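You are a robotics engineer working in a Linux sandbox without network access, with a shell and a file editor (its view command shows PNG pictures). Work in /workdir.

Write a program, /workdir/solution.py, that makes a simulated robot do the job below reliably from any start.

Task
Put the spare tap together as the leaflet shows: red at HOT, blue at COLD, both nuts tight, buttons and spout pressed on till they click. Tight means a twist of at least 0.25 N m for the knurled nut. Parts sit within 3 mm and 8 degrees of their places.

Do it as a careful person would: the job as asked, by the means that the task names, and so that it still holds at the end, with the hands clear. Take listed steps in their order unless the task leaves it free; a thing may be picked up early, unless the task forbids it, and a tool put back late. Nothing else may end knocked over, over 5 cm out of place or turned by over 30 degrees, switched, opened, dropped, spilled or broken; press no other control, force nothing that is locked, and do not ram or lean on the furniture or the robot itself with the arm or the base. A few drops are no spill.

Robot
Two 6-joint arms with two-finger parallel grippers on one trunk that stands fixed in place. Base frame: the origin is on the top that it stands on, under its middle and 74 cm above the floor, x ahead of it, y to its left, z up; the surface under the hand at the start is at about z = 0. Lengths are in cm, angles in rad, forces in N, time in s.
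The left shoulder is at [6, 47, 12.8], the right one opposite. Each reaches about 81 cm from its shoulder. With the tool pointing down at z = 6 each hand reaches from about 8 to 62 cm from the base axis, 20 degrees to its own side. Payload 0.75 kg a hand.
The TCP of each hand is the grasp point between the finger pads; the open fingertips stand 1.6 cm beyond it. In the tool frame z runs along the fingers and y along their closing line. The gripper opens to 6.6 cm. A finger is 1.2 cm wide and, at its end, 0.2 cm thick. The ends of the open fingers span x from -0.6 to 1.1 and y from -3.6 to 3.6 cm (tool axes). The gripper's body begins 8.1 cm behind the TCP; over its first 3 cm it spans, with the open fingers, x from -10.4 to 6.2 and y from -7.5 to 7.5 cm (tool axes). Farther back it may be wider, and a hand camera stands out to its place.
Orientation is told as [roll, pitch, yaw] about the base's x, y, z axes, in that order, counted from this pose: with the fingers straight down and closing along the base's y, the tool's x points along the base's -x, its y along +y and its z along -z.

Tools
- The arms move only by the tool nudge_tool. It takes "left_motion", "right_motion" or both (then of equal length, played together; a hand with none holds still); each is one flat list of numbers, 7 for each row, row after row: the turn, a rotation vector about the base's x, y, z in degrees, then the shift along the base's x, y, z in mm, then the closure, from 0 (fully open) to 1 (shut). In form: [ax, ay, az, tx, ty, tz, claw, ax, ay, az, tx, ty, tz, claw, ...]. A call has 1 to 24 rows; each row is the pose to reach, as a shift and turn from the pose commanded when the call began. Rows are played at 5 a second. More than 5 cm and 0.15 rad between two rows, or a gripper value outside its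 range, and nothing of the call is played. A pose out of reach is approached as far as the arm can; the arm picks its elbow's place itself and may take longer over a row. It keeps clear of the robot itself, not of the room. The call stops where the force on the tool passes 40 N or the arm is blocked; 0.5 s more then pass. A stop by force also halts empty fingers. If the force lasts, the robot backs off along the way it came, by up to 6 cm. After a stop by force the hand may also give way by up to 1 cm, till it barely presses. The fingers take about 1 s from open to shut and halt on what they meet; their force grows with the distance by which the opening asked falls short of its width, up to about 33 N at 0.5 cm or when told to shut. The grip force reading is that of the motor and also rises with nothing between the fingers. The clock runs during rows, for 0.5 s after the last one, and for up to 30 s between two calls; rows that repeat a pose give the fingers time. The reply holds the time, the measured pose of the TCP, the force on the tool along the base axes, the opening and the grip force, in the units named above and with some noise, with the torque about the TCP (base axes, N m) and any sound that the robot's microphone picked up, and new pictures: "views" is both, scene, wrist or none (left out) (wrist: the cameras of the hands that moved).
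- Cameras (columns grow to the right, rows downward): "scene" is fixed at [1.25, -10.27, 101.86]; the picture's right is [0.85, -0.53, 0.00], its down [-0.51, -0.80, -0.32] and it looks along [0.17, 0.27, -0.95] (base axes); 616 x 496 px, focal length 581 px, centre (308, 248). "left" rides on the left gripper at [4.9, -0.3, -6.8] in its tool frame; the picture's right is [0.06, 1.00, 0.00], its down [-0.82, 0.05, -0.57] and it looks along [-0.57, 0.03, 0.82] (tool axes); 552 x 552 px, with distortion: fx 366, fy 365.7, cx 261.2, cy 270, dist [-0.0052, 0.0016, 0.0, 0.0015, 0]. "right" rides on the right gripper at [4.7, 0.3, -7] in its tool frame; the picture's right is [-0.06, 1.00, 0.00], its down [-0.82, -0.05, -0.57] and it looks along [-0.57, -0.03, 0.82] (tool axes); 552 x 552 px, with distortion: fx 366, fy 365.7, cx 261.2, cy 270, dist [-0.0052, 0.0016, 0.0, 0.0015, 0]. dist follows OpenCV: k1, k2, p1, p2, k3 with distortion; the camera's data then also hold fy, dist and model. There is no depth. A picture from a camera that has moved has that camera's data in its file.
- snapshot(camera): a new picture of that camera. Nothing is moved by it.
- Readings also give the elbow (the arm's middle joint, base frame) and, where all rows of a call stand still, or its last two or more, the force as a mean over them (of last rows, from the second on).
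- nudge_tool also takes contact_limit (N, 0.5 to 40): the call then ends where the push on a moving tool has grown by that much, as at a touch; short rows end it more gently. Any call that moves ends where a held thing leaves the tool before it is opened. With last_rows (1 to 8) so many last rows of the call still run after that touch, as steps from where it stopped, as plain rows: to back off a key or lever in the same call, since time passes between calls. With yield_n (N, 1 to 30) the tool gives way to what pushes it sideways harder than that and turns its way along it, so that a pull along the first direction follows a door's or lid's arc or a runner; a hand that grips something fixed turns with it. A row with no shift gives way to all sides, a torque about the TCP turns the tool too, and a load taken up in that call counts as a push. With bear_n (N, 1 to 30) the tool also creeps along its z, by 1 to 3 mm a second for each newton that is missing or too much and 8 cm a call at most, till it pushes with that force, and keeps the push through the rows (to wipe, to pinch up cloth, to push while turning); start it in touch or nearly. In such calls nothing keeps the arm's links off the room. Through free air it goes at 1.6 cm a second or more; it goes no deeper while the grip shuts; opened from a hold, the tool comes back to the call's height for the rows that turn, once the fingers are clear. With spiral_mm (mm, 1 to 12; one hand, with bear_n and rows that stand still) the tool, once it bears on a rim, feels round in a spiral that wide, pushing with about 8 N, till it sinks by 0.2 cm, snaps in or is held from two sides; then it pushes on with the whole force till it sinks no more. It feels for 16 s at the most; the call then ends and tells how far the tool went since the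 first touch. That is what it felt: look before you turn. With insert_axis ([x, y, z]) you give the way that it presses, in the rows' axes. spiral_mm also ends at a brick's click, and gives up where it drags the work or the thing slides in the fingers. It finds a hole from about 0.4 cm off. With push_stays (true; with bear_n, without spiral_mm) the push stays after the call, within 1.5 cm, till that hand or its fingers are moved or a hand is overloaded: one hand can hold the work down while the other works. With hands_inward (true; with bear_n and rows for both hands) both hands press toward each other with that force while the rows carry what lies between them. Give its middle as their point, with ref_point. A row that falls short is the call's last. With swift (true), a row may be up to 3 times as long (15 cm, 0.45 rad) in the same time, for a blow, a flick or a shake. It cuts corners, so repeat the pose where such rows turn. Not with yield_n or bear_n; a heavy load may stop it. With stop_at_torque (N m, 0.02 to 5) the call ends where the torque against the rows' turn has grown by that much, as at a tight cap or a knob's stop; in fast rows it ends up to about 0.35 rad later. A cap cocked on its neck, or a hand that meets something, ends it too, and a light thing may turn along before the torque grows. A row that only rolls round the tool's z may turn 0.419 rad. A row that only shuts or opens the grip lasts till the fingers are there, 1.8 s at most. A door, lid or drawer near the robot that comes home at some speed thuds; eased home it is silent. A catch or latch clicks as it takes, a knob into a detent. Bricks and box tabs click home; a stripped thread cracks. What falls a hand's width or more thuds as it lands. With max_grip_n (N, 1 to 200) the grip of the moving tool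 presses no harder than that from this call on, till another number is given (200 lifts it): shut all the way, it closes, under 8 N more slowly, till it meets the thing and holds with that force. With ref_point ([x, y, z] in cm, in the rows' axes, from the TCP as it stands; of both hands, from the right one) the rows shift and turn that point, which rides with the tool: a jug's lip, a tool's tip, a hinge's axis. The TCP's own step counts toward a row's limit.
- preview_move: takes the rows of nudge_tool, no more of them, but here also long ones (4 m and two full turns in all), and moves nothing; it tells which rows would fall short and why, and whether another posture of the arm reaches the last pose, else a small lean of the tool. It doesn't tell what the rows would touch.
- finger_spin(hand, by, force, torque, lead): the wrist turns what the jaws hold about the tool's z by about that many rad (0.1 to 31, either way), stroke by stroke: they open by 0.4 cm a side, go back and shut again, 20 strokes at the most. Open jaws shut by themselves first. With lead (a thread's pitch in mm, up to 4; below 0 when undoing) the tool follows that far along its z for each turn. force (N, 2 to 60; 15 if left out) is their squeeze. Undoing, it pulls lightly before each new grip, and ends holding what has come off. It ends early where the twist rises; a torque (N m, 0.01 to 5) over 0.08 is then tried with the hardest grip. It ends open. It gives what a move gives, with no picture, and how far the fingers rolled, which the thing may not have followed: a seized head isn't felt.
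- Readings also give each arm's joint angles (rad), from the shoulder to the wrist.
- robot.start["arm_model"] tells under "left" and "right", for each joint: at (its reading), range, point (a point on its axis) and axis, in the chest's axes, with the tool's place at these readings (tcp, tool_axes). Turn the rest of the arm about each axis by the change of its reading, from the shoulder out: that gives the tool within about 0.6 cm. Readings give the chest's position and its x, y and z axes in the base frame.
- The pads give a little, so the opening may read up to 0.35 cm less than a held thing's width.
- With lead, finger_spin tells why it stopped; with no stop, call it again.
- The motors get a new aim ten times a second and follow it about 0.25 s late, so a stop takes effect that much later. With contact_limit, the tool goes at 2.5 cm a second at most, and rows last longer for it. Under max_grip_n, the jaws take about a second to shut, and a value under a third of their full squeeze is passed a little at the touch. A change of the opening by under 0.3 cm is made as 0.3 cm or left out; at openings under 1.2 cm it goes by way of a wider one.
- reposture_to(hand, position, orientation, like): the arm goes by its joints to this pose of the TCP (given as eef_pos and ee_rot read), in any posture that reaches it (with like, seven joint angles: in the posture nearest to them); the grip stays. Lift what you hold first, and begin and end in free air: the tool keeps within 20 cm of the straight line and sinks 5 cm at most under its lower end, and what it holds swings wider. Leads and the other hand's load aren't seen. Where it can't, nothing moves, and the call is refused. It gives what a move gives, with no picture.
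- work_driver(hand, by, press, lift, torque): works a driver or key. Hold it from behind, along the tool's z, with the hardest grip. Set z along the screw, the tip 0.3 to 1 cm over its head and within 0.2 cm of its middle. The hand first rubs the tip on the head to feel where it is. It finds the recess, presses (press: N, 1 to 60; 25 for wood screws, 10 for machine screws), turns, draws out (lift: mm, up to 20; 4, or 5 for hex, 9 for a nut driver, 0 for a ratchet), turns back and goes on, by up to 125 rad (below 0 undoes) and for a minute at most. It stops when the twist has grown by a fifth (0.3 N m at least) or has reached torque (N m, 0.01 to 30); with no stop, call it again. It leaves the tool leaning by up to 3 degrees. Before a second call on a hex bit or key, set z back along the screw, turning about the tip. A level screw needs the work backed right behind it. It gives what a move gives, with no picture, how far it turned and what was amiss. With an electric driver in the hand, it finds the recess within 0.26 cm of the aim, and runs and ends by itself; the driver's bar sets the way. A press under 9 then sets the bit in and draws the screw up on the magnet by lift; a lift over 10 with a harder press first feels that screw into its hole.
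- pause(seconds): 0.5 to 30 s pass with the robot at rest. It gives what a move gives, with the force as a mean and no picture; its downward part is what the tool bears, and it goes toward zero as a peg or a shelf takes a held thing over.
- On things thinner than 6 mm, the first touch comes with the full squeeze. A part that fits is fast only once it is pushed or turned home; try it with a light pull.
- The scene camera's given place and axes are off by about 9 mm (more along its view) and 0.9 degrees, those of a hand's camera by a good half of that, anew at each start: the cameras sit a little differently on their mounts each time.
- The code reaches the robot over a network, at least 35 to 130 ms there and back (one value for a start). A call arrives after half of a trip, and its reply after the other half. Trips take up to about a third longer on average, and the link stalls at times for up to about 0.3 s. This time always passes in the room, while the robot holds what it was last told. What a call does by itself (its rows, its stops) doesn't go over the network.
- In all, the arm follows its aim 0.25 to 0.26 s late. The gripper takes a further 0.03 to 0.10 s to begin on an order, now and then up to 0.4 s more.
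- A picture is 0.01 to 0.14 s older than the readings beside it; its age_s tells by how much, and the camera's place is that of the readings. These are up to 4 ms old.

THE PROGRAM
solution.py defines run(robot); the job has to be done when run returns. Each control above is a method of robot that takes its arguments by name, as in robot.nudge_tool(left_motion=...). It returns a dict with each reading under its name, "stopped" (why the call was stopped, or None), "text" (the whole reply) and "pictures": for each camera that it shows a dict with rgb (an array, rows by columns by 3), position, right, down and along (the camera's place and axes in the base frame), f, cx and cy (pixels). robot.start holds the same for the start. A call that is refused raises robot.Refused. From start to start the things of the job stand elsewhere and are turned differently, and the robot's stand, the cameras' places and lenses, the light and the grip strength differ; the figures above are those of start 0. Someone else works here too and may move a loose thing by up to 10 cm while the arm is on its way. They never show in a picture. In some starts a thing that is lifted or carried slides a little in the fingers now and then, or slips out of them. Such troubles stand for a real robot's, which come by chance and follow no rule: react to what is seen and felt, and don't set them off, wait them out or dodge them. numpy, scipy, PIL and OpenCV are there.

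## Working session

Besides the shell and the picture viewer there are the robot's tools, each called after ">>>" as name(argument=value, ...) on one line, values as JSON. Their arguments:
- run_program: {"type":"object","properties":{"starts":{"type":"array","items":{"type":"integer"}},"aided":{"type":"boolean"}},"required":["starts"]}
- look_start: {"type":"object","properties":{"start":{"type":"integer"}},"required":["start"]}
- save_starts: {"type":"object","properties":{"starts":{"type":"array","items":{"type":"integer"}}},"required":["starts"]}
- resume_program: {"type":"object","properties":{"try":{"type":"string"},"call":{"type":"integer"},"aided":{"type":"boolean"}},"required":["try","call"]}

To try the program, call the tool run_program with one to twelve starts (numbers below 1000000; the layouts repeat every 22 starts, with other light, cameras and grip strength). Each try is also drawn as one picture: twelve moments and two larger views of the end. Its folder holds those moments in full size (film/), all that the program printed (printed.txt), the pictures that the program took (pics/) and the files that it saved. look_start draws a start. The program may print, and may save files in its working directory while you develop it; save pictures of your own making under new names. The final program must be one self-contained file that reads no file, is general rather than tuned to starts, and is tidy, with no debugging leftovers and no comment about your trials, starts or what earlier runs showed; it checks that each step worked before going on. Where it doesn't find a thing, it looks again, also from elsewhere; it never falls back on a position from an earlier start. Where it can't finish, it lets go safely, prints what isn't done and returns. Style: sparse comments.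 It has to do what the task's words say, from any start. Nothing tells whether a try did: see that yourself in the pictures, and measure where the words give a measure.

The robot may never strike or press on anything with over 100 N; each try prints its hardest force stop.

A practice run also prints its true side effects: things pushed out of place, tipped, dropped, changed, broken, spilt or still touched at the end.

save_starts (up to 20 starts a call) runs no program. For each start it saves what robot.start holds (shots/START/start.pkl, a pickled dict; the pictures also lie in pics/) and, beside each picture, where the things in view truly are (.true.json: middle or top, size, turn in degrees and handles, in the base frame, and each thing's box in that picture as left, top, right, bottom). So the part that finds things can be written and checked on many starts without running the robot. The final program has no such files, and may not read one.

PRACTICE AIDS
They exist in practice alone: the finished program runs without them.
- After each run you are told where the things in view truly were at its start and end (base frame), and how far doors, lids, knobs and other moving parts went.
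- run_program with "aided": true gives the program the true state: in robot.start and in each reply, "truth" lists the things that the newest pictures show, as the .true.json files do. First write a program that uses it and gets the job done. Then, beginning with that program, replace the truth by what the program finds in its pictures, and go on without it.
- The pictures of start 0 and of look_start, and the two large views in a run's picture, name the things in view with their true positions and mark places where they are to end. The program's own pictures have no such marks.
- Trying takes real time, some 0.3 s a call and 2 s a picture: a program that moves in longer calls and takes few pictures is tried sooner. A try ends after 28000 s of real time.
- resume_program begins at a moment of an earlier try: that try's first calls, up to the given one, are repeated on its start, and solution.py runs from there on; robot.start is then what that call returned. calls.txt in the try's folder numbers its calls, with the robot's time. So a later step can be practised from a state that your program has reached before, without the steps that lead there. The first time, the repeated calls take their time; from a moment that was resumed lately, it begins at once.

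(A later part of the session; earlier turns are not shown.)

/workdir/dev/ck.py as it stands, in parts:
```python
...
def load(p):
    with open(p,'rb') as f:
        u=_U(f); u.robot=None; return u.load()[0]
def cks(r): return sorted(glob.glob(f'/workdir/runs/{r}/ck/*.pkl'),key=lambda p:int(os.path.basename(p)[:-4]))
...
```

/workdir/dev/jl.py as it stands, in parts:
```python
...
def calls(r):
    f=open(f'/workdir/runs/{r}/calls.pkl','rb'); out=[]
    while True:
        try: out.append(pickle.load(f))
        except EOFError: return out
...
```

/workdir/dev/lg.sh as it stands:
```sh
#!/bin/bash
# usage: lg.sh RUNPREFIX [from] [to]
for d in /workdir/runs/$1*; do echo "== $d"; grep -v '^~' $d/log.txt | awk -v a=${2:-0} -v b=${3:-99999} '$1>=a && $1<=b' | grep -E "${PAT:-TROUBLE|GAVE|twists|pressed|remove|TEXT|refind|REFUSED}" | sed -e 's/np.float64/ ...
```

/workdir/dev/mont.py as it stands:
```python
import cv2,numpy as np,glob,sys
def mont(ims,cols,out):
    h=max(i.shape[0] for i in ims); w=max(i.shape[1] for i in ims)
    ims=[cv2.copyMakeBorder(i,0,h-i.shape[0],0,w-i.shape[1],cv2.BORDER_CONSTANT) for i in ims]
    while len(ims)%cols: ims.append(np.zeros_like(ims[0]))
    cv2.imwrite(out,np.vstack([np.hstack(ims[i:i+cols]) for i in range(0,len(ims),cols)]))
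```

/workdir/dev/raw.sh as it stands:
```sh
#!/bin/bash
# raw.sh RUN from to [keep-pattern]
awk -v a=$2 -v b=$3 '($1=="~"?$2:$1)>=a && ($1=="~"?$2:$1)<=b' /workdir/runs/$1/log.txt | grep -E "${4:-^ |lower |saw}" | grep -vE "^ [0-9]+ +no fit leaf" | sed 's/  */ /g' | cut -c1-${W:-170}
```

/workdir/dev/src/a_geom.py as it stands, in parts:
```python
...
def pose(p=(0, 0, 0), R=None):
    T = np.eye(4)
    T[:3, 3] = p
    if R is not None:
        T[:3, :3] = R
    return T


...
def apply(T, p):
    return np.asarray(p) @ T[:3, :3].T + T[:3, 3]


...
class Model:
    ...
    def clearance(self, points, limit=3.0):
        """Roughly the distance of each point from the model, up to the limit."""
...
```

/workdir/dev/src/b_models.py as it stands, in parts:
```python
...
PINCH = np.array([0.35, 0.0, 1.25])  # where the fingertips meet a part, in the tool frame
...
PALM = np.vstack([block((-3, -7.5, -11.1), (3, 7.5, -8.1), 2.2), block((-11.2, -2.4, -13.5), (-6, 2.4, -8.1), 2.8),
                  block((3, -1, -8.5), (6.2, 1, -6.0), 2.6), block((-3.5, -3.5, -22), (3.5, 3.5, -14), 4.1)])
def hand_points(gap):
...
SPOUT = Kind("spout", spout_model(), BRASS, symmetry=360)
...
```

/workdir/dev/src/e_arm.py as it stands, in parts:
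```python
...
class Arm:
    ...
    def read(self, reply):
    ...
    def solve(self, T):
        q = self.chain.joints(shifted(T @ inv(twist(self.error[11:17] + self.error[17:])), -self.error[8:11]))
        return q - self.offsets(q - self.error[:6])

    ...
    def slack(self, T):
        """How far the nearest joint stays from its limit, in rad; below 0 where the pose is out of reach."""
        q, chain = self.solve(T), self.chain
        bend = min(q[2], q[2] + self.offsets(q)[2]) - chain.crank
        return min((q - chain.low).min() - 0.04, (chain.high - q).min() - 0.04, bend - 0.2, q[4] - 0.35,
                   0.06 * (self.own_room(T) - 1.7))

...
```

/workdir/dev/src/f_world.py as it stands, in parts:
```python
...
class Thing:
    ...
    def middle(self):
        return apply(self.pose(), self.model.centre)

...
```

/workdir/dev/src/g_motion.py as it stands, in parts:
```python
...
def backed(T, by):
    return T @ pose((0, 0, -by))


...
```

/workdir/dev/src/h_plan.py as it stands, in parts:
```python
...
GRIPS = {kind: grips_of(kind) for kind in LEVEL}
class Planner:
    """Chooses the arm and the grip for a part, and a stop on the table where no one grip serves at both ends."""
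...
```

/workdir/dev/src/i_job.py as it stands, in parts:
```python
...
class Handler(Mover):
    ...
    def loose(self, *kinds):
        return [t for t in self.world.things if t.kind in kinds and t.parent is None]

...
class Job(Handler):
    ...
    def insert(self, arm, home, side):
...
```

```bash
cd /workdir; PAT="TROUBLE|GAVE|pressed|TEXT|REFUSED|drawn" W=150 dev/lg.sh 019 | grep -v "^$" | cut -c1-170 | head -150
```

```text
== /workdir/runs/019_start48
 124 TROUBLE the nut is not where it was
 208 TEXT nudge_tool ['stopped in row 21 (left hand): the torque grew by the amount asked; ']
 308 TEXT nudge_tool ['stopped in row 19 (right hand): the torque grew by the amount asked; ']
 560 TEXT nudge_tool ['heard: snap']
 601 TEXT nudge_tool ['heard: snap']
 735 pressed spout left 0.22 [0.6 2.1 1.1] 0
 737 TROUBLE the spout did not click
 750 TEXT nudge_tool ['heard: snap']
 750 pressed spout left -0.09 [ 6.3 8.5 17.4] 1
== /workdir/runs/019_start49
 215 TEXT nudge_tool ['stopped in row 14 (left hand): the torque grew by the amount asked; ']
 250 TEXT nudge_tool ['stopped in row 21 (left hand): the torque grew by the amount asked; ']
 352 TEXT nudge_tool ['stopped in row 23 (right hand): the torque grew by the amount asked; ']
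 561 TEXT nudge_tool ['heard: snap']
 616 TEXT nudge_tool ['heard: snap']
 616 pressed blue button left -0.12 [ 1. 1.9 11.8] 1
 663 TROUBLE the spout is not where it was
 750 TEXT nudge_tool ['heard: snap']
 750 pressed spout left -0.10 [ 1. 3.8 20.5] 1
== /workdir/runs/019_start53
 156 TROUBLE the red cartridge does not go on
 352 TEXT nudge_tool ['stopped in row 7 (left hand): the torque grew by the amount asked; ']
 367 TEXT nudge_tool ['stopped in row 20 (left hand): the torque grew by the amount asked; ']
 462 TEXT nudge_tool ['stopped in row 12 (left hand): the torque grew by the amount asked; ']
 470 TEXT nudge_tool ['stopped in row 3 (left hand): the arm was blocked; ']
 470 TROUBLE the arm was stopped
 471 TEXT nudge_tool ['left hand out of reach, approached as far as the arm can: row 10 (row 10: the arm is stretched; short by 0.3 cm and 0.07 rad)']
 471 TROUBLE the arm was stopped
 472 TEXT nudge_tool ['left hand out of reach, approached as far as the arm can: row 8 (row 8: the arm is stretched; short by 0.3 cm and 0.07 rad)']
 472 TROUBLE the arm was stopped
 482 TEXT nudge_tool ['stopped in row 23 (left hand): the torque grew by the amount asked; ']
 683 TEXT nudge_tool ['heard: snap']
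 719 TEXT nudge_tool ['heard: snap']
 787 TROUBLE no grip was found for the spout
 789 TROUBLE no grip was found for the spout
 791 TROUBLE no grip was found for the spout
 793 TROUBLE no grip was found for the spout
 796 TROUBLE no grip was found for the spout
 799 TROUBLE no grip was found for the spout
 801 TROUBLE no grip was found for the spout
 803 TROUBLE no grip was found for the spout
 803 GAVE UP no grip was found for the spout
Stopped because no grip was found for the spout. Not done: spout
== /workdir/runs/019_start54
 218 TEXT nudge_tool ['stopped in row 19 (left hand): the torque grew by the amount asked; ']
 305 TEXT nudge_tool ['stopped in row 15 (right hand): the torque grew by the amount asked; ']
 326 TEXT nudge_tool ['stopped in row 22 (right hand): the torque grew by the amount asked; ']
 344 TROUBLE the cover is not where it was
 643 TEXT nudge_tool ['heard: snap']
 707 TEXT nudge_tool ['heard: snap']
 707 pressed blue button left -0.17 [-0.4 0. 15.2] 1
 805 TEXT nudge_tool ['heard: snap']
 805 pressed spout left -0.03 [ 5.2 7.5 16.5] 1
== /workdir/runs/019_start58
 163 TEXT nudge_tool ['stopped in row 20 (left hand): the torque grew by the amount asked; ']
 202 TEXT nudge_tool ['stopped in row 7 (left hand): the torque grew by the amount asked; ']
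 290 TEXT nudge_tool ['stopped in row 22 (right hand): the torque grew by the amount asked; ']
 305 TROUBLE the cover is not where it was
 556 TEXT nudge_tool ['heard: snap']
 584 TEXT nudge_tool ['heard: snap']
 680 TEXT nudge_tool ['heard: snap']
 680 pressed spout left -0.10 [ 0.3 4.5 19. ] 1
== /workdir/runs/019_start59
 246 TEXT nudge_tool ['stopped in row 21 (left hand): the torque grew by the amount asked; ']
 346 TEXT nudge_tool ['stopped in row 21 (right hand): the torque grew by the amount asked; ']
 570 TEXT nudge_tool ['heard: snap']
 620 TEXT nudge_tool ['heard: snap']
 620 pressed blue button left 0.02 [-0.7 0.2 10.2] 1
 741 TEXT nudge_tool ['heard: snap']
 741 pressed spout left 0.02 [ 2.8 1.7 19.2] 1
== /workdir/runs/019_start60
 210 TEXT nudge_tool ['stopped in row 9 (left hand): the torque grew by the amount asked; ']
 347 TEXT nudge_tool ['stopped in row 22 (right hand): the torque grew by the amount asked; ']
 585 TEXT nudge_tool ['heard: snap']
 585 pressed red button left 0.01 [-5.9 5.8 2.3] 1
 638 TEXT nudge_tool ['heard: snap']
 697 TROUBLE the fingers did not get round the spout
 784 TEXT nudge_tool ['heard: snap']
 784 pressed spout left -0.13 [ 9.7 8. 20.7] 1
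== /workdir/runs/019_start61
 209 TEXT nudge_tool ['stopped in row 24 (left hand): the torque grew by the amount asked; ']
 322 TEXT nudge_tool ['stopped in row 23 (right hand): the torque grew by the amount asked; ']
 527 TROUBLE the fingers did not get round the handle
 605 TEXT nudge_tool ['heard: snap']
 660 TEXT nudge_tool ['heard: snap']
 808 pressed spout left 0.04 [0.7 1.8 6.5] 0
 810 TROUBLE the spout did not click
 823 TEXT nudge_tool ['heard: snap']
 823 pressed spout left -0.10 [ 6.4 9.1 18.3] 1
== /workdir/runs/019_start62
 159 TROUBLE the nut is not where it was
 233 TEXT nudge_tool ['stopped in row 13 (left hand): the torque grew by the amount asked; ']
 254 TEXT nudge_tool ['stopped in row 22 (left hand): the torque grew by the amount asked; ']
 348 TEXT nudge_tool ['stopped in row 23 (right hand): the torque grew by the amount asked; ']
 639 TEXT nudge_tool ['heard: snap']
 699 TEXT nudge_tool ['heard: snap']
 832 TEXT nudge_tool ['heard: snap']
 832 pressed spout left -0.07 [ 6.5 8.1 24.6] 1
== /workdir/runs/019_start63
 47 TROUBLE the red cartridge is not where it was
 122 TROUBLE the blue cartridge cannot be made out between the fingers
 260 TEXT nudge_tool ['stopped in row 7 (left hand): the torque grew by the amount asked; ']
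 364 TEXT nudge_tool ['stopped in row 22 (right hand): the torque grew by the amount asked; ']
 384 TROUBLE the cover is not where it was
 599 TEXT nudge_tool ['heard: snap']
 637 TEXT nudge_tool ['heard: snap']
 752 TEXT nudge_tool ['heard: snap']
 752 pressed spout left -0.13 [ 2.2 1.5 19.5] 1
== /workdir/runs/019_start64
 175 TEXT nudge_tool ['stopped in row 18 (left hand): the torque grew by the amount asked; ']
 206 TEXT nudge_tool ['stopped in row 13 (left hand): the torque grew by the amount asked; ']
 221 TEXT nudge_tool ['stopped in row 12 (left hand): the torque grew by the amount asked; ']
 236 TROUBLE the nut is not where it was
 335 TEXT nudge_tool ['stopped in row 5 (right hand): the torque grew by the amount asked; ']
 341 TEXT nudge_tool ['stopped in row 20 (right hand): the torque grew by the amount asked; ']
 366 TROUBLE the fingers did not get round the cover
 592 TEXT nudge_tool ['heard: snap']
 622 TEXT nudge_tool ['heard: snap']
 713 TROUBLE the spout cannot be made out between the fingers
 802 pressed spout left 0.13 [-0.3 -0.1 5.1] 0
 804 TROUBLE the spout did not click
 816 TEXT nudge_tool ['heard: snap']
 816 pressed spout left -0.03 [ 6.5 -0.9 20.7] 1
== /workdir/runs/019_start65
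 60 drawn out [1. 0. 0.]
 162 TROUBLE the fingers did not get round the nut
 562 TEXT nudge_tool ['heard: snap']
 601 TEXT nudge_tool ['heard: snap']
 748 TEXT nudge_tool ['heard: snap']
 748 pressed spout left -0.16 [ 6.8 10.7 21. ] 1
```

```bash
cd /workdir; ls runs/019_start53; ls runs/019_start53/ck; dev/raw.sh 019_start53 780 804 "plan|new|remove|TROUBLE|spout" | cut -c1-170 | head -40
```

```text
an
calls.pkl
calls.txt
ck
film
film.png
log.txt
pics
printed.txt
solution.py
states.pkl
225.pkl
275.pkl
385.pkl
44.pkl
488.pkl
540.pkl
591.pkl
622.pkl
657.pkl
689.pkl
725.pkl
783.pkl
 783 plan spout [ 45.15 -12.34 2.63] 0 22 cost inf None
~ 787 saw spout q 0.81 n 94 chi 4 d 24 [ 0.33 -0.16 -0.36 0.26 -0. -0.8 ]
~ 787 saw spout stand q 0.84 n 76 chi 2 d 26 [-0.14 0.37 -1.38 0.1 -0.3 -0.12]
~ 787 try spout merit 25.4 q 0.22 vis 0.39 bare 0.14 tilt 0
~ 787 try spout merit 34.7 q 0.35 vis 0.40 bare 0.18 tilt 33
~ 787 try spout merit 33.2 q 0.28 vis 0.43 bare 0.12 tilt 16
~ 787 try spout merit 56.7 q 0.58 vis 0.21 bare 0.00 tilt 90
~ 787 try spout merit 104.1 q 0.81 vis 0.97 bare 0.00 tilt 89
 787 TROUBLE no grip was found for the spout
 787 plan spout [ 45.15 -12.34 2.62] 0 22 cost inf None
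~ 789 saw spout q 0.90 n 106 chi 3 d 24 [-0.01 -0.5 0.15 0.47 -0.3 0.39]
~ 789 saw spout stand q 0.94 n 70 chi 1 d 25 [ 0.23 -0.01 -0.96 -0.03 -0.2 -0.01]
 789 TROUBLE no grip was found for the spout
 789 plan spout [ 45.15 -12.35 2.62] 0 22 cost inf None
~ 791 saw spout q 0.92 n 122 chi 5 d 24 [ 0.37 0.6 -0.12 0.86 -0.23 -0.36]
~ 791 saw spout stand q 0.88 n 71 chi 2 d 25 [-0.02 -0.25 -0.42 0.02 -0.06 -0.29]
 791 TROUBLE no grip was found for the spout
 791 plan spout [ 45.15 -12.35 2.62] 0 22 cost inf None
~ 793 saw spout q 0.74 n 87 chi 7 d 24 [ 0.04 -1. -0.39 0.09 0.09 -0.94]
~ 793 saw spout stand q 0.70 n 64 chi 1 d 26 [ 0.45 -0.13 -0.12 0.03 -0.02 -0.02]
 793 TROUBLE no grip was found for the spout
 793 plan spout [ 45.15 -12.35 2.62] 0 22 cost inf None
~ 796 saw spout q 0.82 n 105 chi 1 d 24 [-0.15 0.39 0.19 0.43 0.14 -0.07]
~ 796 saw spout stand q 0.92 n 81 chi 1 d 27 [-0.1 0.19 -0.75 -0.07 -0.11 0.15]
 796 TROUBLE no grip was found for the spout
 796 plan spout [ 45.15 -12.35 2.61] 0 22 cost inf None
~ 799 saw spout q 0.82 n 99 chi 6 d 24 [ 0.03 -1.11 -0.47 0.03 0.18 -0.88]
~ 799 saw spout stand q 0.86 n 77 chi 1 d 26 [-0.15 0.37 -0.91 0.12 -0.04 0.06]
 799 TROUBLE no grip was found for the spout
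 799 plan spout [ 45.15 -12.35 2.61] 0 22 cost inf None
~ 801 saw spout q 0.83 n 95 chi 1 d 24 [ 0.19 -0.42 0.1 -0.08 0.02 -0.24]
~ 801 saw spout stand q 0.84 n 75 chi 1 d 26 [ 0.11 0.05 -0.71 0.15 -0.24 -0.04]
 801 TROUBLE no grip was found for the spout
 801 plan spout [ 45.15 -12.35 2.61] 0 22 cost inf None
~ 803 saw spout q 0.91 n 120 chi 1 d 24 [ 0.14 0.25 -0.01 0.44 -0.13 -0.14]
~ 803 saw spout stand q 0.83 n 59 chi 2 d 25 [ 0.03 -0.37 0.01 0.01 -0.05 -0.32]
 803 TROUBLE no grip was found for the spout
 803 GAVE UP no grip was found for the spout
```

```bash
cd /workdir; ls runs/019_start53/an | sort -n | tail -12; python - <<'E'
import glob,os,sys
sys.path.insert(0,'/workdir/dev')
import cv2, numpy as np
from mont import mont
ps=sorted(glob.glob('/workdir/runs/019_start53/pics/*.png'),key=lambda p:int(os.path.basename(p).split('_')[0]))
print(ps[0:3],ps[-9:])
ims=[cv2.imread(p) for p in ps[-8:-2]]
ims=[(255*(i/255.)**.7).astype('uint8') for i in ims]
cv2.imwrite('/workdir/pics/m1.png',np.vstack([np.hstack(ims[:3]),np.hstack(ims[3:])]))
E
```

```text
0762.jpg
0765.jpg
0778.jpg
0783.jpg
0787.jpg
0789.jpg
0791.jpg
0793.jpg
0796.jpg
0799.jpg
0801.jpg
0803.jpg
['/workdir/runs/019_start53/pics/000_scene.png', '/workdir/runs/019_start53/pics/000_left.png', '/workdir/runs/019_start53/pics/000_right.png'] ['/workdir/runs/019_start53/pics/842_left.png', '/workdir/runs/019_start53/pics/846_right.png', '/workdir/runs/019_start53/pics/848_right.png', '/workdir/runs/019_start53/pics/850_right.png', '/workdir/runs/019_start53/pics/852_right.png', '/workdir/runs/019_start53/pics/855_right.png', '/workdir/runs/019_start53/pics/858_right.png', '/workdir/runs/019_start53/pics/860_right.png', '/workdir/runs/019_start53/pics/862_right.png']
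```

View /workdir/pics/m1.png

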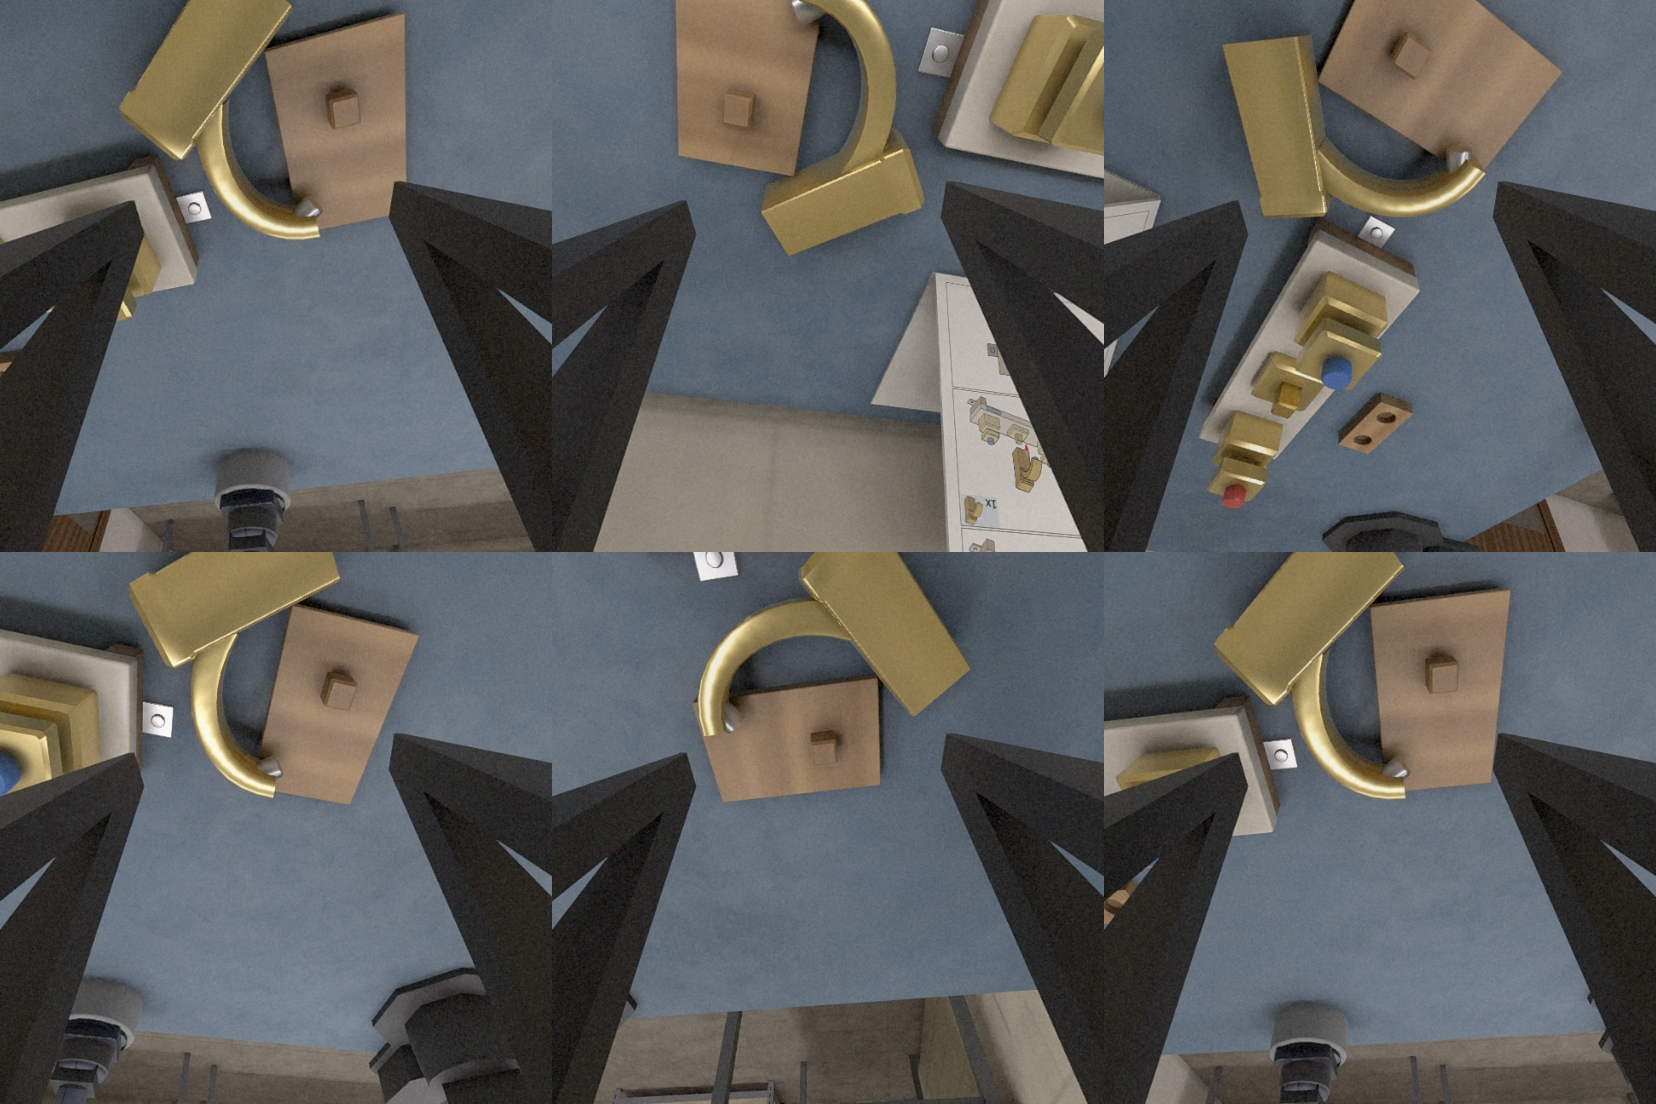

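```bash
cd /workdir; cat > dev/t14.py <<'E'
exec(open('/workdir/dev/ck.py').read())
np.set_printoptions(precision=2,suppress=True,linewidth=160)
j=load(cks('019_start53')[-1]); th=j.loose(SPOUT)[0]; print(th.pose())
P=Planner(j,th)
for arm in j.arms:
  for g in GRIPS[SPOUT]:
    T=th.pose()@g.T
    if T[2,2]>-0.2: continue
    way=[T,backed(T,2),backed(T,4.5)]
    f=hand_points(g.opening)[:-len(PALM)]
    print(arm.hand,apply(g.T,PINCH),g.lean,'down %.2f'%T[2,2],'slack',np.array([arm.slack(W) for W in way]),'fing',np.array([clearance(apply(W,f),P.obstacles) for W in way]),'palm',np.array([clearance(apply(W,PALM),P.obstacles) for W in way]),'z %.2f %.2f'%(apply(T,f)[:,2].min(),apply(T,PALM)[:,2].min()), arm.solve(T))
for t in j.world.things: print(t.kind.name,t.middle())
E
python dev/t14.py
```

```text
[[  0.81  -0.07  -0.58  52.27]
 [  0.58  -0.03   0.81 -13.78]
 [ -0.07  -1.     0.01   2.21]
 [  0.     0.     0.     1.  ]]
left [0.  0.  4.6] -90 down -1.00 slack [-0.19 -0.19 -0.19] fing [0.95 2.72 3.  ] palm [1.45 2.88 3.  ] z 1.70 9.35 [-0.89  1.22  0.21 -0.08  1.73 -3.03]
left [0.  0.  4.6] 90 down -1.00 slack [-0.19 -0.19 -0.19] fing [0.98 2.72 3.  ] palm [3. 3. 3.] z 1.70 9.45 [-0.9   1.22  0.21 -0.07  1.73  0.11]
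left [0.  0.  9.6] -60 down -0.87 slack [0.05 0.06 0.06] fing [ 0.59 -0.29 -0.09] palm [-0.55 -0.22  0.9 ] z 1.59 4.64 [-0.88  0.88  0.92 -0.13  0.84 -2.96]
left [0.  0.  9.6] -52 down -0.79 slack [0.11 0.12 0.12] fing [-0.3  -0.3  -0.26] palm [-1.   -0.55  0.69] z 1.56 2.58 [-0.88  0.79  1.14 -0.19  0.57 -2.9 ]
left [0.  0.  9.6] 40 down -0.65 slack [-0.12 -0.13 -0.14] fing [-0.92 -0.92 -0.4 ] palm [-0.97 -0.97  0.51] z 1.51 2.54 [-0.88  0.74  1.34 -0.42  0.23  0.47]
left [0.  0.  9.6] 52 down -0.79 slack [0.25 0.24 0.25] fing [-0.39 -0.39 -0.19] palm [-1.27 -0.54  0.18] z 1.54 4.46 [-0.88  0.81  1.1  -0.17  0.6   0.22]
right [0.  0.  4.6] -90 down -1.00 slack [ 0.14  0.01 -0.19] fing [0.95 2.72 3.  ] palm [1.45 2.88 3.  ] z 1.70 9.35 [ 0.69  1.02  0.54  0.06  1.66 -1.52]
right [0.  0.  4.6] 90 down -1.00 slack [ 0.18  0.07 -0.19] fing [0.98 2.72 3.  ] palm [3. 3. 3.] z 1.70 9.45 [0.68 1.   0.58 0.06 1.63 1.61]
right [0.  0.  9.6] -60 down -0.87 slack [-0.19 -0.19 -0.19] fing [ 0.59 -0.29 -0.09] palm [-0.55 -0.22  0.9 ] z 1.59 4.64 [ 0.94  1.24  0.21 -0.45  1.91 -1.4 ]
right [0.  0.  9.6] -52 down -0.79 slack [-0.19 -0.19 -0.19] fing [-0.3  -0.3  -0.26] palm [-1.   -0.55  0.69] z 1.56 2.58 [ 0.98  1.27  0.21 -0.58  1.93 -1.4 ]
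right [0.  0.  9.6] 40 down -0.65 slack [-0.19 -0.19 -0.19] fing [-0.92 -0.92 -0.4 ] palm [-0.97 -0.97  0.51] z 1.51 2.54 [ 1.02  1.31  0.21 -0.78  1.96  1.73]
right [0.  0.  9.6] 52 down -0.79 slack [-0.19 -0.19 -0.19] fing [-0.39 -0.39 -0.19] palm [-1.27 -0.54  0.18] z 1.54 4.46 [ 0.97  1.26  0.21 -0.58  1.93  1.73]
deck [40.2   9.94  3.81]
leaflet [65.84 21.07 13.16]
spout stand [ 42.88 -17.1    1.63]
spout [ 45.15 -12.34   2.63]
flange [40.25  9.94  4.64]
red cartridge [40.24 19.93  7.64]
nut [40.22 19.95  5.8 ]
nut [40.19 -0.06  5.77]
cartridge stand [26.69 16.96  0.68]
red button [40.22 19.92 10.57]
cover [40.29 19.88  5.64]
cover [40.22 -0.1   5.64]
handle [40.21 -0.1   8.86]
handle [40.29 19.95  8.86]
blue button [40.21 -0.07 10.55]
blue cartridge [40.23 -0.08  7.64]
```

```bash
cd /workdir; dev/raw.sh 019_start48 712 752 "lower|pressed|entry|placed|held|spout" | cut -c1-150; dev/raw.sh 019_start64 780 804 "lower|pressed|entry|placed|held" | cut -c1-150
```

```text
~ 713 saw spout q 0.79 n 66 chi 20 d 17 [-0.51 -0.15 2.62 -0.27 0.49 -1.31]
~ 713 saw spout stand q 0.98 n 62 chi 0 d 39 [ 0.15 -0.17 -0.31 -0.01 -0.07 -0.02]
~ 717 right lower 0.30 of 0.50 [-0.08 0. 0.17] F [-5. -7.5 -3.6] gap 0.0
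~ 718 right lower 0.60 of 0.50 [-0.07 0. 0.17] F [-3.3 -5.1 -0.4] gap 0.0
~ 719 right lower 0.90 of 0.50 [-0.06 0.01 0.17] F [-3.2 -5.5 -0.6] gap 0.0
~ 720 right lower 1.20 of 0.50 [-0.08 -0.01 0.2 ] F [-4.8 -7.7 -3.6] gap 0.0
~ 721 right lower 1.50 of 0.50 [-0.07 0. 0.21] F [-4.5 -7.1 -3.5] gap 0.0
~ 722 right lower 1.80 of 0.50 [-0.08 -0.01 0.22] F [-4.9 -7.6 -2.6] gap 0.0
~ 723 right lower 2.10 of 0.50 [-0.07 0. 0.22] F [-4. -6.2 -2.2] gap 0.0
~ 724 right lower 2.40 of 0.50 [-0.05 0.01 0.39] F [-5.5 -9.5 -3.2] gap 0.0
~ 725 right lower 2.70 of 0.50 [-0.04 0.02 0.39] F [-4. -7.4 -3.6] gap 0.0
~ 726 right lower 3.00 of 0.50 [-0.03 0.04 0.38] F [0.7 0.3 1.3] gap 0.0
~ 727 right lower 3.30 of 0.50 [-0.03 0.04 0.37] F [-1. -2.2 -0.2] gap 0.0
~ 728 right lower 3.60 of 0.50 [-0.03 0.04 0.36] F [-0.82 -1.27 0.4 ] gap 0.0
~ 729 right lower 3.90 of 0.50 [-0.03 0.04 0.34] F [-1.7 -1.7 1.2] gap 0.0
~ 730 right lower 4.20 of 0.50 [-0.05 0.05 0.31] F [-2.2 -3. -1.4] gap 0.0
~ 731 right lower 4.50 of 0.50 [-0.04 0.05 0.31] F [-2.3 -2.8 -1. ] gap 0.0
~ 732 right lower 4.80 of 0.50 [-0.02 0.09 0.3 ] F [2.5 2.6 2.5] gap 0.0
~ 733 right lower 5.10 of 0.50 [-0.03 0.08 0.27] F [1.1 0.9 2.3] gap 0.0
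~ 734 right lower 5.40 of 0.50 [-0.01 0.08 0.24] F [1.4 1.9 1.1] gap 0.0
~ 735 right lower 5.50 of 0.50 [-0. 0.1 0.22] F [0.6 2.1 1.1] gap 0.0
 735 pressed spout left 0.22 [0.6 2.1 1.1] 0
 737 TROUBLE the spout did not click
~ 739 saw spout q 0.77 n 63 chi 10 d 17 [-0.65 -0.8 1.81 -0.54 0.7 -0.37]
~ 739 saw spout stand q 0.97 n 61 chi 1 d 39 [ 0.13 -0.01 -0.41 0.01 -0.11 0.02]
~ 743 right lower 0.30 of 0.58 [-0.08 0.01 0.05] F [-1. -2.5 5.7] gap 0.0
~ 744 right lower 0.60 of 0.58 [-0.05 0.05 0.04] F [-4.7 -5.1 4.3] gap 0.0
~ 745 right lower 0.90 of 0.58 [ 0.02 0.18 -0.02] F [ 3.6 5.5 13.3] gap 0.0
~ 746 right lower 1.15 of 0.58 [ 0.09 0.26 -0.03] F [ 3.4 6.2 16.3] gap 0.0
~ 747 right lower 1.40 of 0.58 [ 0.12 0.3 -0.04] F [ 4.1 6.9 18.5] gap 0.0
~ 748 right lower 1.65 of 0.58 [ 0.12 0.29 -0.04] F [ 4.6 6.2 19.5] gap 0.0
~ 749 right lower 1.90 of 0.58 [ 0.13 0.28 -0.04] F [ 4.5 6.7 19.4] gap 0.0
~ 750 right lower 2.15 of 0.58 [ 0.32 0.34 -0.09] F [ 6.3 8.5 17.4] gap 0.0
 750 pressed spout left -0.09 [ 6.3 8.5 17.4] 1
~ 784 left lower 0.30 of 0.47 [-0.16 -0.01 0.3 ] F [-2.1 2.4 -1. ] gap 0.0
~ 785 left lower 0.60 of 0.47 [-0.27 -0.11 0.15] F [-4.3 5.4 -1.2] gap 0.0
~ 786 left lower 0.90 of 0.47 [-0.26 -0.12 0.15] F [-4.8 4.2 -0.7] gap 0.0
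~ 787 left lower 1.20 of 0.47 [-0.25 -0.12 0.15] F [-5.8 4.3 -0.3] gap 0.0
~ 788 left lower 1.50 of 0.47 [-0.21 -0.08 0.15] F [-5.5 5.1 -0.5] gap 0.0
~ 789 left lower 1.80 of 0.47 [-0.21 -0.07 0.14] F [-0.3 -0.5 3.2] gap 0.0
~ 790 left lower 2.10 of 0.47 [-0.22 -0.06 0.15] F [-4.3 5.3 -1.1] gap 0.0
~ 791 left lower 2.40 of 0.47 [-0.21 -0.06 0.15] F [-3.8 4.4 -1.7] gap 0.0
~ 792 left lower 2.70 of 0.47 [-0.21 -0.06 0.15] F [-4.06 4.24 -0.95] gap 0.0
~ 793 left lower 3.00 of 0.47 [-0.2 -0.07 0.15] F [-3.9 4.1 0.3] gap 0.0
~ 794 left lower 3.30 of 0.47 [-0.21 -0.07 0.15] F [-1.6 1.4 3.1] gap 0.0
~ 795 left lower 3.60 of 0.47 [-0.2 -0.08 0.15] F [-5.3 6.4 -0.9] gap 0.0
~ 796 left lower 3.90 of 0.47 [-0.2 -0.09 0.15] F [-2.6 2.2 2. ] gap 0.0
~ 797 left lower 4.20 of 0.47 [-0.19 -0.09 0.14] F [-1.7 2.6 2. ] gap 0.0
~ 798 left lower 4.50 of 0.47 [-0.19 -0.09 0.14] F [-2.2 1.2 2.1] gap 0.0
~ 799 left lower 4.80 of 0.47 [-0.19 -0.1 0.14] F [-2.4 2.3 2.5] gap 0.0
~ 800 left lower 5.10 of 0.47 [-0.19 -0.1 0.14] F [-2.2 1.3 2.3] gap 0.0
~ 801 left lower 5.40 of 0.47 [-0.19 -0.1 0.14] F [-0.9 -0.4 5.5] gap 0.0
~ 802 left lower 5.47 of 0.47 [-0.18 -0.1 0.13] F [-0.3 -0.1 5.1] gap 0.0
 802 pressed spout left 0.13 [-0.3 -0.1 5.1] 0
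```

```bash
cd /workdir; dev/raw.sh 019_start53 462 474 "" | cut -c1-250; sed -n 468,474p runs/019_start53/calls.txt | cut -c1-200; python dev/jl.py 019_start53 466 474 | cut -c1-220
```

```text
 462 TEXT nudge_tool ['stopped in row 12 (left hand): the torque grew by the amount asked; the commanded pose is now the measured one']
 462 turned -1.64 -0.05 [-0.04 -9.94 6.97] [-5.3 5. -3.5] 3.96
 467 twists [0.0, 0.05, 0.07, 0.03, 0.04, 0.03] 3.96
 468 turned 1.26 0.08 [ 0.02 -10.03 6.92] [-7.5 7.8 -5.7] 3.93
 469 turned 2.89 0.06 [ -0.02 -10.03 6.93] [ 2.1 -1.6 -23.2] 3.93
 470 TEXT nudge_tool ['stopped in row 3 (left hand): the arm was blocked; the commanded pose is now the measured one']
 470 TROUBLE the arm was stopped
 471 TEXT nudge_tool ['left hand out of reach, approached as far as the arm can: row 10 (row 10: the arm is stretched; short by 0.3 cm and 0.07 rad)']
 471 TROUBLE the arm was stopped
 471 left route [0, np.int32(1)] leeway 0.9 0 [40.02 0.31 12.67]
 472 TEXT nudge_tool ['left hand out of reach, approached as far as the arm can: row 8 (row 8: the arm is stretched; short by 0.3 cm and 0.07 rad)']
 472 TROUBLE the arm was stopped
468 791.4 s nudge_tool
469 794.8 s nudge_tool
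470 796.1 s nudge_tool
471 798.9 s nudge_tool
472 801.6 s nudge_tool
473 804.6 s nudge_tool
474 805.5 s reposture_to
```

```bash
cd /workdir; cat dev/jl.py; cat > dev/cl.py <<'E'
import pickle,sys,numpy as np
np.set_printoptions(precision=3,suppress=True,linewidth=200)
f=open(f'/workdir/runs/{sys.argv[1]}/calls.pkl','rb'); C=[]
while True:
    try: C.append(pickle.load(f))
    except EOFError: break
if len(C)==1: C=C[0]
for i,c in enumerate(C):
    if int(sys.argv[2])<=i+1<=int(sys.argv[3]): 
        print(i+1, type(c), str(c)[:int(sys.argv[4]) if len(sys.argv)>4 else 600])
E
python dev/cl.py 019_start48 720 720 2500; cat dev/hooks.py | head -60
```

```text
import pickle,sys,numpy as np,glob,os
sys.path.insert(0,'/workdir/dev')
src=''.join(open(f'/workdir/dev/src/{f}').read() for f in ('a_geom.py','d_kin.py')); exec(src)
np.set_printoptions(precision=1,suppress=True,linewidth=220)
def calls(r):
    f=open(f'/workdir/runs/{r}/calls.pkl','rb'); out=[]
    while True:
        try: out.append(pickle.load(f))
        except EOFError: return out
def series(r):
    C=calls(r); st=C[0][2]; ch={h:Chain(st,h) for h in('left','right')}; cmd={}; out=[]
    told=lambda o,h: pose(o[h+'_eef_pos'],Rotation.from_euler('xyz',o[h+'_ee_rot']).as_matrix()@DOWN)
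    q={h:ch[h].joints(told(st,h)) for h in ch}
    for i,(name,kw,o) in enumerate(C[1:],1):
        h=kw.get('hand') or ('left' if 'left_motion' in kw else 'right' if 'right_motion' in kw else None)
        if h is None: continue
        before=cmd.get(h)
        if name=='reposture_to': cmd[h]=pose(kw['position'],Rotation.from_euler('xyz',kw['orientation']).as_matrix()@DOWN)
        elif name=='nudge_tool' and h in cmd:
            r_=np.array(kw[h+'_motion'][-7:]); cmd[h]=pose(cmd[h][:3,3]+r_[3:6]/10,rot(rad(r_[:3]))@cmd[h][:3,:3])
        if o['stopped'] or 'out of reach' in o['text']: cmd.pop(h,None)
        qn=ch[h].joints(told(o,h))
        if h in cmd and before is not None:
            out.append(dict(i=i,h=h,q=qn,dq=qn-q[h],aim=ch[h].joints(cmd[h]),daim=ch[h].joints(cmd[h])-ch[h].joints(before),F=np.array(o[h+'_force']),rows=len(kw.get(h+'_motion',[]))//7,ch=ch[h],t=o['t'],gap=o[h+'_finger_gap']))
        q[h]=qn
    return out
if __name__=='__main__':
    for s in series(sys.argv[1]):
        if int(sys.argv[2])<=s['i']<=int(sys.argv[3]): print(s['i'],s['h'][0],s['rows'],'daim',s['daim']*1e3,'dq',s['dq']*1e3,'lag',(s['q']-s['aim'])*1e3,'F',s['F'])
720 <class 'tuple'> ('nudge_tool', {'right_motion': [0.07348429965558322, -0.04446531277963082, 5.545565310394755e-15, -0.038676675505442404, -0.06391787743875499, 0.815693426986428, 1.0, 0.07348429965558322, -0.04446531277963082, 5.545565310394755e-15, -0.038676675505442404, -0.06391787743875499, 0.815693426986428, 1.0], 'views': 'none'}, {'stopped': None, 'text': "t: 1133.8\nleft_eef_pos: [22.42, 49.82, 26.02]\nleft_ee_rot: [-0.002, -0.005, 0.0]\nleft_force: [-0.2, -0.8, 0.2]\nleft_moment: [0.04, 0.01, 0.01]\nleft_finger_gap: 3.46\nleft_finger_force: 0.0\nleft_joint angles: [-0.173, -0.632, 0.0, 2.019, 0.002, 1.749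, -0.175]\nleft_elbow: [-6.69, 44.78, 40.5]\nright_eef_pos: [34.37, -0.86, 17.18]\nright_ee_rot: [0.075, 0.07, -1.401]\nright_force: [-3.2, -5.5, -0.6]\nright_moment: [0.07, -0.08, 0.01]\nright_finger_gap: 0.0\nright_finger_force: 23.7\nright_joint angles: [1.025, 0.621, 0.0, 0.84, -0.01, 1.578, 2.428]\nright_elbow: [17.6, -27.98, 33.69]\nright joints allow a turn about the tool's z of: [0.524, -5.411]\nchest position: [-0.0, 0.0, 12.82]\nchest axes: [[1.0, 0.0, 0.0], [0.0, 1.0, 0.0], [0.0, 0.0, 1.0]]", 't': 1133.8, 'left_eef_pos': [22.42, 49.82, 26.02], 'left_ee_rot': [-0.002, -0.005, 0.0], 'left_force': [-0.2, -0.8, 0.2], 'left_moment': [0.04, 0.01, 0.01], 'left_finger_gap': 3.46, 'left_finger_force': 0.0, 'left_joint angles': [-0.173, -0.632, 0.0, 2.019, 0.002, 1.749, -0.175], 'left_elbow': [-6.69, 44.78, 40.5], 'right_eef_pos': [34.37, -0.86, 17.18], 'right_ee_rot': [0.075, 0.07, -1.401], 'right_force': [-3.2, -5.5, -0.6], 'right_moment': [0.07, -0.08, 0.01], 'right_finger_gap': 0.0, 'right_finger_force': 23.7, 'right_joint angles': [1.025, 0.621, 0.0, 0.84, -0.01, 1.578, 2.428], 'right_elbow': [17.6, -27.98, 33.69], "right joints allow a turn about the tool's z of": [0.524, -5.411], 'chest position': [-0.0, 0.0, 12.82], 'chest axes': [[1.0, 0.0, 0.0], [0.0, 1.0, 0.0], [0.0, 0.0, 1.0]], 'pictures': {}})

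import time as _time, pickle as _pickle, os as _os
np.set_printoptions(linewidth=250, suppress=True, precision=2)
_LOG = open("log.txt", "w"); _ST = open("states.pkl", "wb"); _N = [0, 0]
def note(*a, level=1):
    print("" if level == 1 else "~", "%d" % _N[0], *a, file=_LOG, flush=True)
def show(world, view, arm):
    im = np.ascontiguousarray((255 * (np.clip(view.rgb[..., ::-1], 0, 255) / 255.) ** .7).astype("uint8"))
    bodies = world.bodies(arm)
    for k, (m, T) in enumerate(bodies):
        if view.inside(view.project(apply(T, m.corners)), -20).any():
            o = Outline(view, m, T, bodies[:k] + bodies[k + 1:], 1)
            for p in o.uv: im[int(round(p[1])), int(round(p[0]))] = (0, 255, 0) if world.things[k].seen_in is view else (255, 0, 255)
    _pickle.dump(dict(call=_N[0], hand=arm.hand, gap=arm.gap, mount=arm.mount, balance=arm.balance, camera=arm.camera(), truth=arm.reply.get("truth"), things=[(t.kind.name, T, t.seen_in is view, type(t.parent).__name__) for t, (m, T) in zip(world.things, bodies)]), _ST); _ST.flush()
    im = im[::-1, ::-1].copy(); cv2.putText(im, "%d %s" % (_N[0], arm.hand[0]), (4, 18), 0, .6, (0, 255, 255), 2)
    _os.makedirs("an", exist_ok=True); cv2.imwrite("an/%04d.jpg" % _N[0], im, [1, 88])
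class Recorder:
    def __init__(self, robot):
        self.r, self.start, self.Refused = robot, robot.start, robot.Refused
        self.f = open("calls.pkl", "wb"); self.dump("start", {}, robot.start)
    def dump(self, name, kw, o):
        o = dict(o); o["pictures"] = {k: {a: b for a, b in p.items() if a != "rgb"} for k, p in o.get("pictures", {}).items()}
        _pickle.dump((name, kw, o), self.f); self.f.flush()
    def __getattr__(self, name):
        def call(**kw):
            _N[0] += 1
            try: o = getattr(self.r, name)(**kw)
            except self.Refused as e: note("REFUSED", name, e); raise
            self.dump(name, kw, o)
            extra = [l for l in o["text"].split("\n") if not l.startswith(("t:", "left_", "right_", "chest ", "stops so far", "left joints allow", "right joints allow"))]
            if extra and name != "snapshot": note("TEXT", name, extra)
            return o
        return call
class _P(_pickle.Pickler):
    def persistent_id(self, o):
        if isinstance(o, Recorder): return ("robot",)
        if isinstance(o, Kind): return ("kind", o.name)
        if isinstance(o, Model): return ("model", next(k.name for k in _kinds() if k.model is o))
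        if isinstance(o, View) and o is not self.keep: return ("none",)
class _U(_pickle.Unpickler):
    def persistent_load(self, p):
        if p[0] == "robot": return self.robot
        if p[0] == "none": return None
        k = next(k for k in _kinds() if k.name == p[1]); return k if p[0] == "kind" else k.model
    def find_class(self, m, n):
        return globals()[n] if n in globals() and not m.startswith(("numpy", "builtins", "scipy", "copyreg")) else super().find_class(m, n)
def _kinds(): return [v for v in globals().values() if isinstance(v, Kind)]
def checkpoint(job, tag):
    import sys, types
    name = Kind.__module__
    if name not in sys.modules or not hasattr(sys.modules[name], "Kind"):
        sys.modules.setdefault(name, types.ModuleType(name)).__dict__.update({k: v for k, v in globals().items() if isinstance(v, type)})
    replies = [a.reply for a in job.arms]; view = job.last_view
    for a in job.arms: a.reply = {k: v for k, v in a.reply.items() if k != "pictures"}
    import copy
    job.last_view = copy.copy(view); job.last_view.rgb = job.last_view.maps = job.last_view.looks = job.last_view.yellow = job.last_view.red = job.last_view.light = None
    _os.makedirs("ck", exist_ok=True)
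    with open("ck/%d.pkl" % _N[0], "wb") as f:
        p = _P(f); p.keep = job.last_view; p.dump((job, tag, _N[0]))
    job.last_view = view
```

```bash
cd /workdir; cat > dev/cl.py <<'E'
import pickle,sys,numpy as np
np.set_printoptions(precision=2,suppress=True,linewidth=200)
f=open(f'/workdir/runs/{sys.argv[1]}/calls.pkl','rb'); C=[]
while True:
    try: C.append(pickle.load(f))
    except EOFError: break
for i,(name,kw,o) in enumerate(C):
    if int(sys.argv[2])<=i<=int(sys.argv[3]): 
        h=kw.get('hand') or ('left' if 'left_motion' in kw else 'right'); m=np.array(kw.get(h+'_motion',[0]*7))
        print(i,name[:4],h[0],len(m)//7,m[-7:],'->',o[h+'_eef_pos'],np.array(o[h+'_joint angles'])[[0,1,3,4,5,6]],o[h+'_force'],o[h+'_finger_gap'],o['stopped'] or '')
E
python dev/cl.py 019_start53 450 476; dev/raw.sh 019_start53 446 462 "nut grip|turned|route" | cut -c1-150
```

```text
450 nudg l 24 [ -7.09  12.69 170.92  -1.9   -2.42  17.49   0.18] -> [40.06, 0.02, 7.17] [0.94 0.89 0.68 0.01 1.53 0.17] [3.7, -5.0, -0.6] 5.42 
451 nudg l 21 [ -8.29  12.91 148.55  -0.39  -0.12   1.97   0.18] -> [40.04, 0.02, 7.26] [0.94 0.88 0.69 0.   1.51 2.78] [1.0, -2.5, -2.2] 5.42 
452 nudg l 2 [ 0.51 -0.17  0.38  0.75  1.78 -1.75  0.18] -> [40.13, 0.1, 7.28] [0.94 0.88 0.69 0.   1.51 2.79] [7.4, -10.2, 0.7] 5.42 
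453 nudg l 2 [-0.31  0.14 -0.01 -0.44 -1.12 -1.38  0.18] -> [40.07, 0.14, 7.04] [0.94 0.88 0.7  0.   1.51 2.79] [7.7, -10.6, 1.1] 5.42 
454 nudg l 7 [-0. -0. -0.  0.  0.  0.  1.] -> [40.03, 0.16, 6.93] [0.94 0.88 0.71 0.   1.5  2.79] [5.6, -6.1, -0.6] 3.91 
455 nudg l 24 [   9.52  -13.48 -159.95   -0.09    0.12   -3.47    1.  ] -> [40.07, 0.13, 7.01] [ 0.94  0.88  0.71  0.    1.5  -0.01] [2.4, -3.2, 0.1] 3.89 
456 nudg l 23 [   9.51  -13.56 -159.51    0.3    -0.41    0.66    1.  ] -> [40.05, 0.15, 7.04] [ 0.94  0.87  0.72  0.    1.5  -2.8 ] [5.4, -6.2, -0.5] 3.89 
457 nudg l 4 [-0.   -0.    0.    0.    0.    0.    0.18] -> [40.08, 0.15, 7.09] [ 0.94  0.87  0.72 -0.    1.5  -2.81] [1.0, -0.5, -1.8] 5.41 
458 nudg l 24 [ -8.38  12.71 171.45   2.66   3.13 -16.38   0.18] -> [40.19, 0.12, 6.99] [0.94 0.89 0.69 0.01 1.51 0.18] [-4.5, 6.1, -1.3] 5.41 
459 nudg l 21 [ -5.29   8.97 148.93   0.27   0.38  -1.24   0.18] -> [40.27, 0.24, 6.99] [0.94 0.89 0.69 0.01 1.52 2.78] [-3.1, 4.3, 1.1] 5.41 
460 nudg l 2 [-0.16  0.57 -0.01 -1.98 -0.54 -0.02  0.18] -> [40.11, 0.13, 7.01] [0.94 0.89 0.69 0.02 1.52 2.79] [-5.0, 7.2, -1.2] 5.41 
461 nudg l 7 [0. 0. 0. 0. 0. 0. 1.] -> [40.07, 0.11, 7.0] [0.94 0.89 0.68 0.02 1.52 2.79] [-4.0, 4.6, 2.2] 3.94 
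462 nudg l 24 [   3.83   -9.98 -160.29    0.44   -0.59   -0.89    1.  ] -> [40.06, 0.11, 6.96] [0.94 0.9  0.68 0.02 1.53 1.64] [-5.3, 5.0, -3.5] 3.96 stopped in row 12 (left hand): the torque grew by the amount asked; the commanded pose is now the measured one
463 nudg l 2 [ 0.01 -0.07 -1.43  0.    0.    0.    1.  ] -> [40.06, 0.11, 6.96] [0.94 0.9  0.68 0.02 1.53 1.63] [-6.1, 5.9, -5.8] 3.96 
464 nudg l 2 [ 0.01 -0.07 -1.43  0.    0.    0.    1.  ] -> [40.07, 0.13, 6.94] [0.94 0.9  0.68 0.02 1.53 1.61] [2.3, -4.4, 0.6] 3.96 
465 nudg l 2 [ 0.01 -0.07 -1.43  0.    0.    0.    1.  ] -> [40.07, 0.13, 6.94] [0.94 0.9  0.68 0.02 1.53 1.58] [5.8, -7.0, 3.4] 3.96 
466 nudg l 2 [ 0.01 -0.07 -1.43  0.    0.    0.    1.  ] -> [40.07, 0.13, 6.94] [0.94 0.9  0.68 0.02 1.53 1.56] [3.2, -4.2, 1.4] 3.96 
467 nudg l 2 [ 0.01 -0.07 -1.43  0.    0.    0.    1.  ] -> [40.07, 0.13, 6.94] [0.94 0.9  0.68 0.02 1.53 1.53] [4.9, -7.2, 2.2] 3.96 
468 nudg l 23 [   1.32   -7.85 -159.67    0.65   -0.88   -0.1     1.  ] -> [40.15, 0.06, 6.92] [ 0.93  0.99  0.49  0.03  1.67 -1.26] [-7.5, 7.8, -5.7] 3.93 
469 nudg l 14 [  0.65  -7.73 -94.16   2.32  -3.11  56.58   1.  ] -> [40.14, 0.01, 6.93] [ 0.94  1.1   0.28 -0.    1.8  -2.9 ] [2.1, -1.6, -23.2] 3.93 
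470 nudg l 4 [ 0.   -0.   -0.    0.    0.    0.    0.18] -> [40.05, -0.06, 6.23] [ 0.95  1.09  0.32 -0.01  1.78 -2.9 ] [3.2, -3.6, 0.9] 5.42 stopped in row 3 (left hand): the arm was blocked; the commanded pose is now the measured one
471 nudg l 24 [ -1.4    0.18 170.82   1.89   0.88  62.47   0.18] -> [40.29, -0.0, 10.18] [ 0.95  1.06  0.24 -0.03  1.83 -1.8 ] [-1.8, 2.2, -0.6] 5.42 
472 nudg l 24 [ -6.39   4.22 175.5   -0.3    2.3   37.4    0.18] -> [40.15, 0.17, 11.13] [ 0.96  1.04  0.24 -0.05  1.84 -0.84] [-1.1, 1.6, -0.5] 5.42 
473 nudg l 12 [ -2.84  -1.9   -0.24 -12.48   9.77  70.87   0.18] -> [38.99, 1.03, 16.42] [ 0.96  0.97  0.21 -0.04  1.92 -0.84] [0.5, -0.1, -1.7] 5.42 
474 repo l 1 [0 0 0 0 0 0 0] -> [38.97, 1.04, 16.49] [ 0.96  0.97  0.21 -0.04  1.93 -0.84] [1.2, -1.5, -2.2] 5.42 
475 nudg l 24 [-12.83  11.82 170.33 -26.13  44.75  14.85   0.18] -> [36.36, 5.31, 18.81] [ 0.94  0.55  0.9  -0.    1.64  2.14] [1.8, -3.1, -0.2] 5.42 
476 nudg l 10 [ -0.59   3.93  37.07  39.05 -52.13 -75.6    0.18] -> [40.06, 0.54, 12.66] [0.94 0.9  0.48 0.01 1.71 2.79] [-7.0, 9.7, -1.9] 5.42 
 446 nut grip 3.94 [-0.03 -9.92 7.13]
 447 turned 0.02 0.04 [-0.01 -9.96 7.01] [ 2.5 -1.6 6.6] 3.94
 448 turned 2.81 0.05 [-0.06 -9.94 6.94] [-5.9 7.4 -4.8] 3.93
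 454 nut grip 3.91 [-0.1 -9.9 6.94]
 455 turned 0.01 0.06 [-0.01 -9.96 7.02] [ 2.4 -3.2 0.1] 3.89
 456 turned 2.80 0.05 [-0.09 -9.92 7.05] [ 5.4 -6.2 -0.5] 3.89
 461 nut grip 3.94 [-0.06 -9.94 7.01]
 462 turned -1.64 -0.05 [-0.04 -9.94 6.97] [-5.3 5. -3.5] 3.96
```

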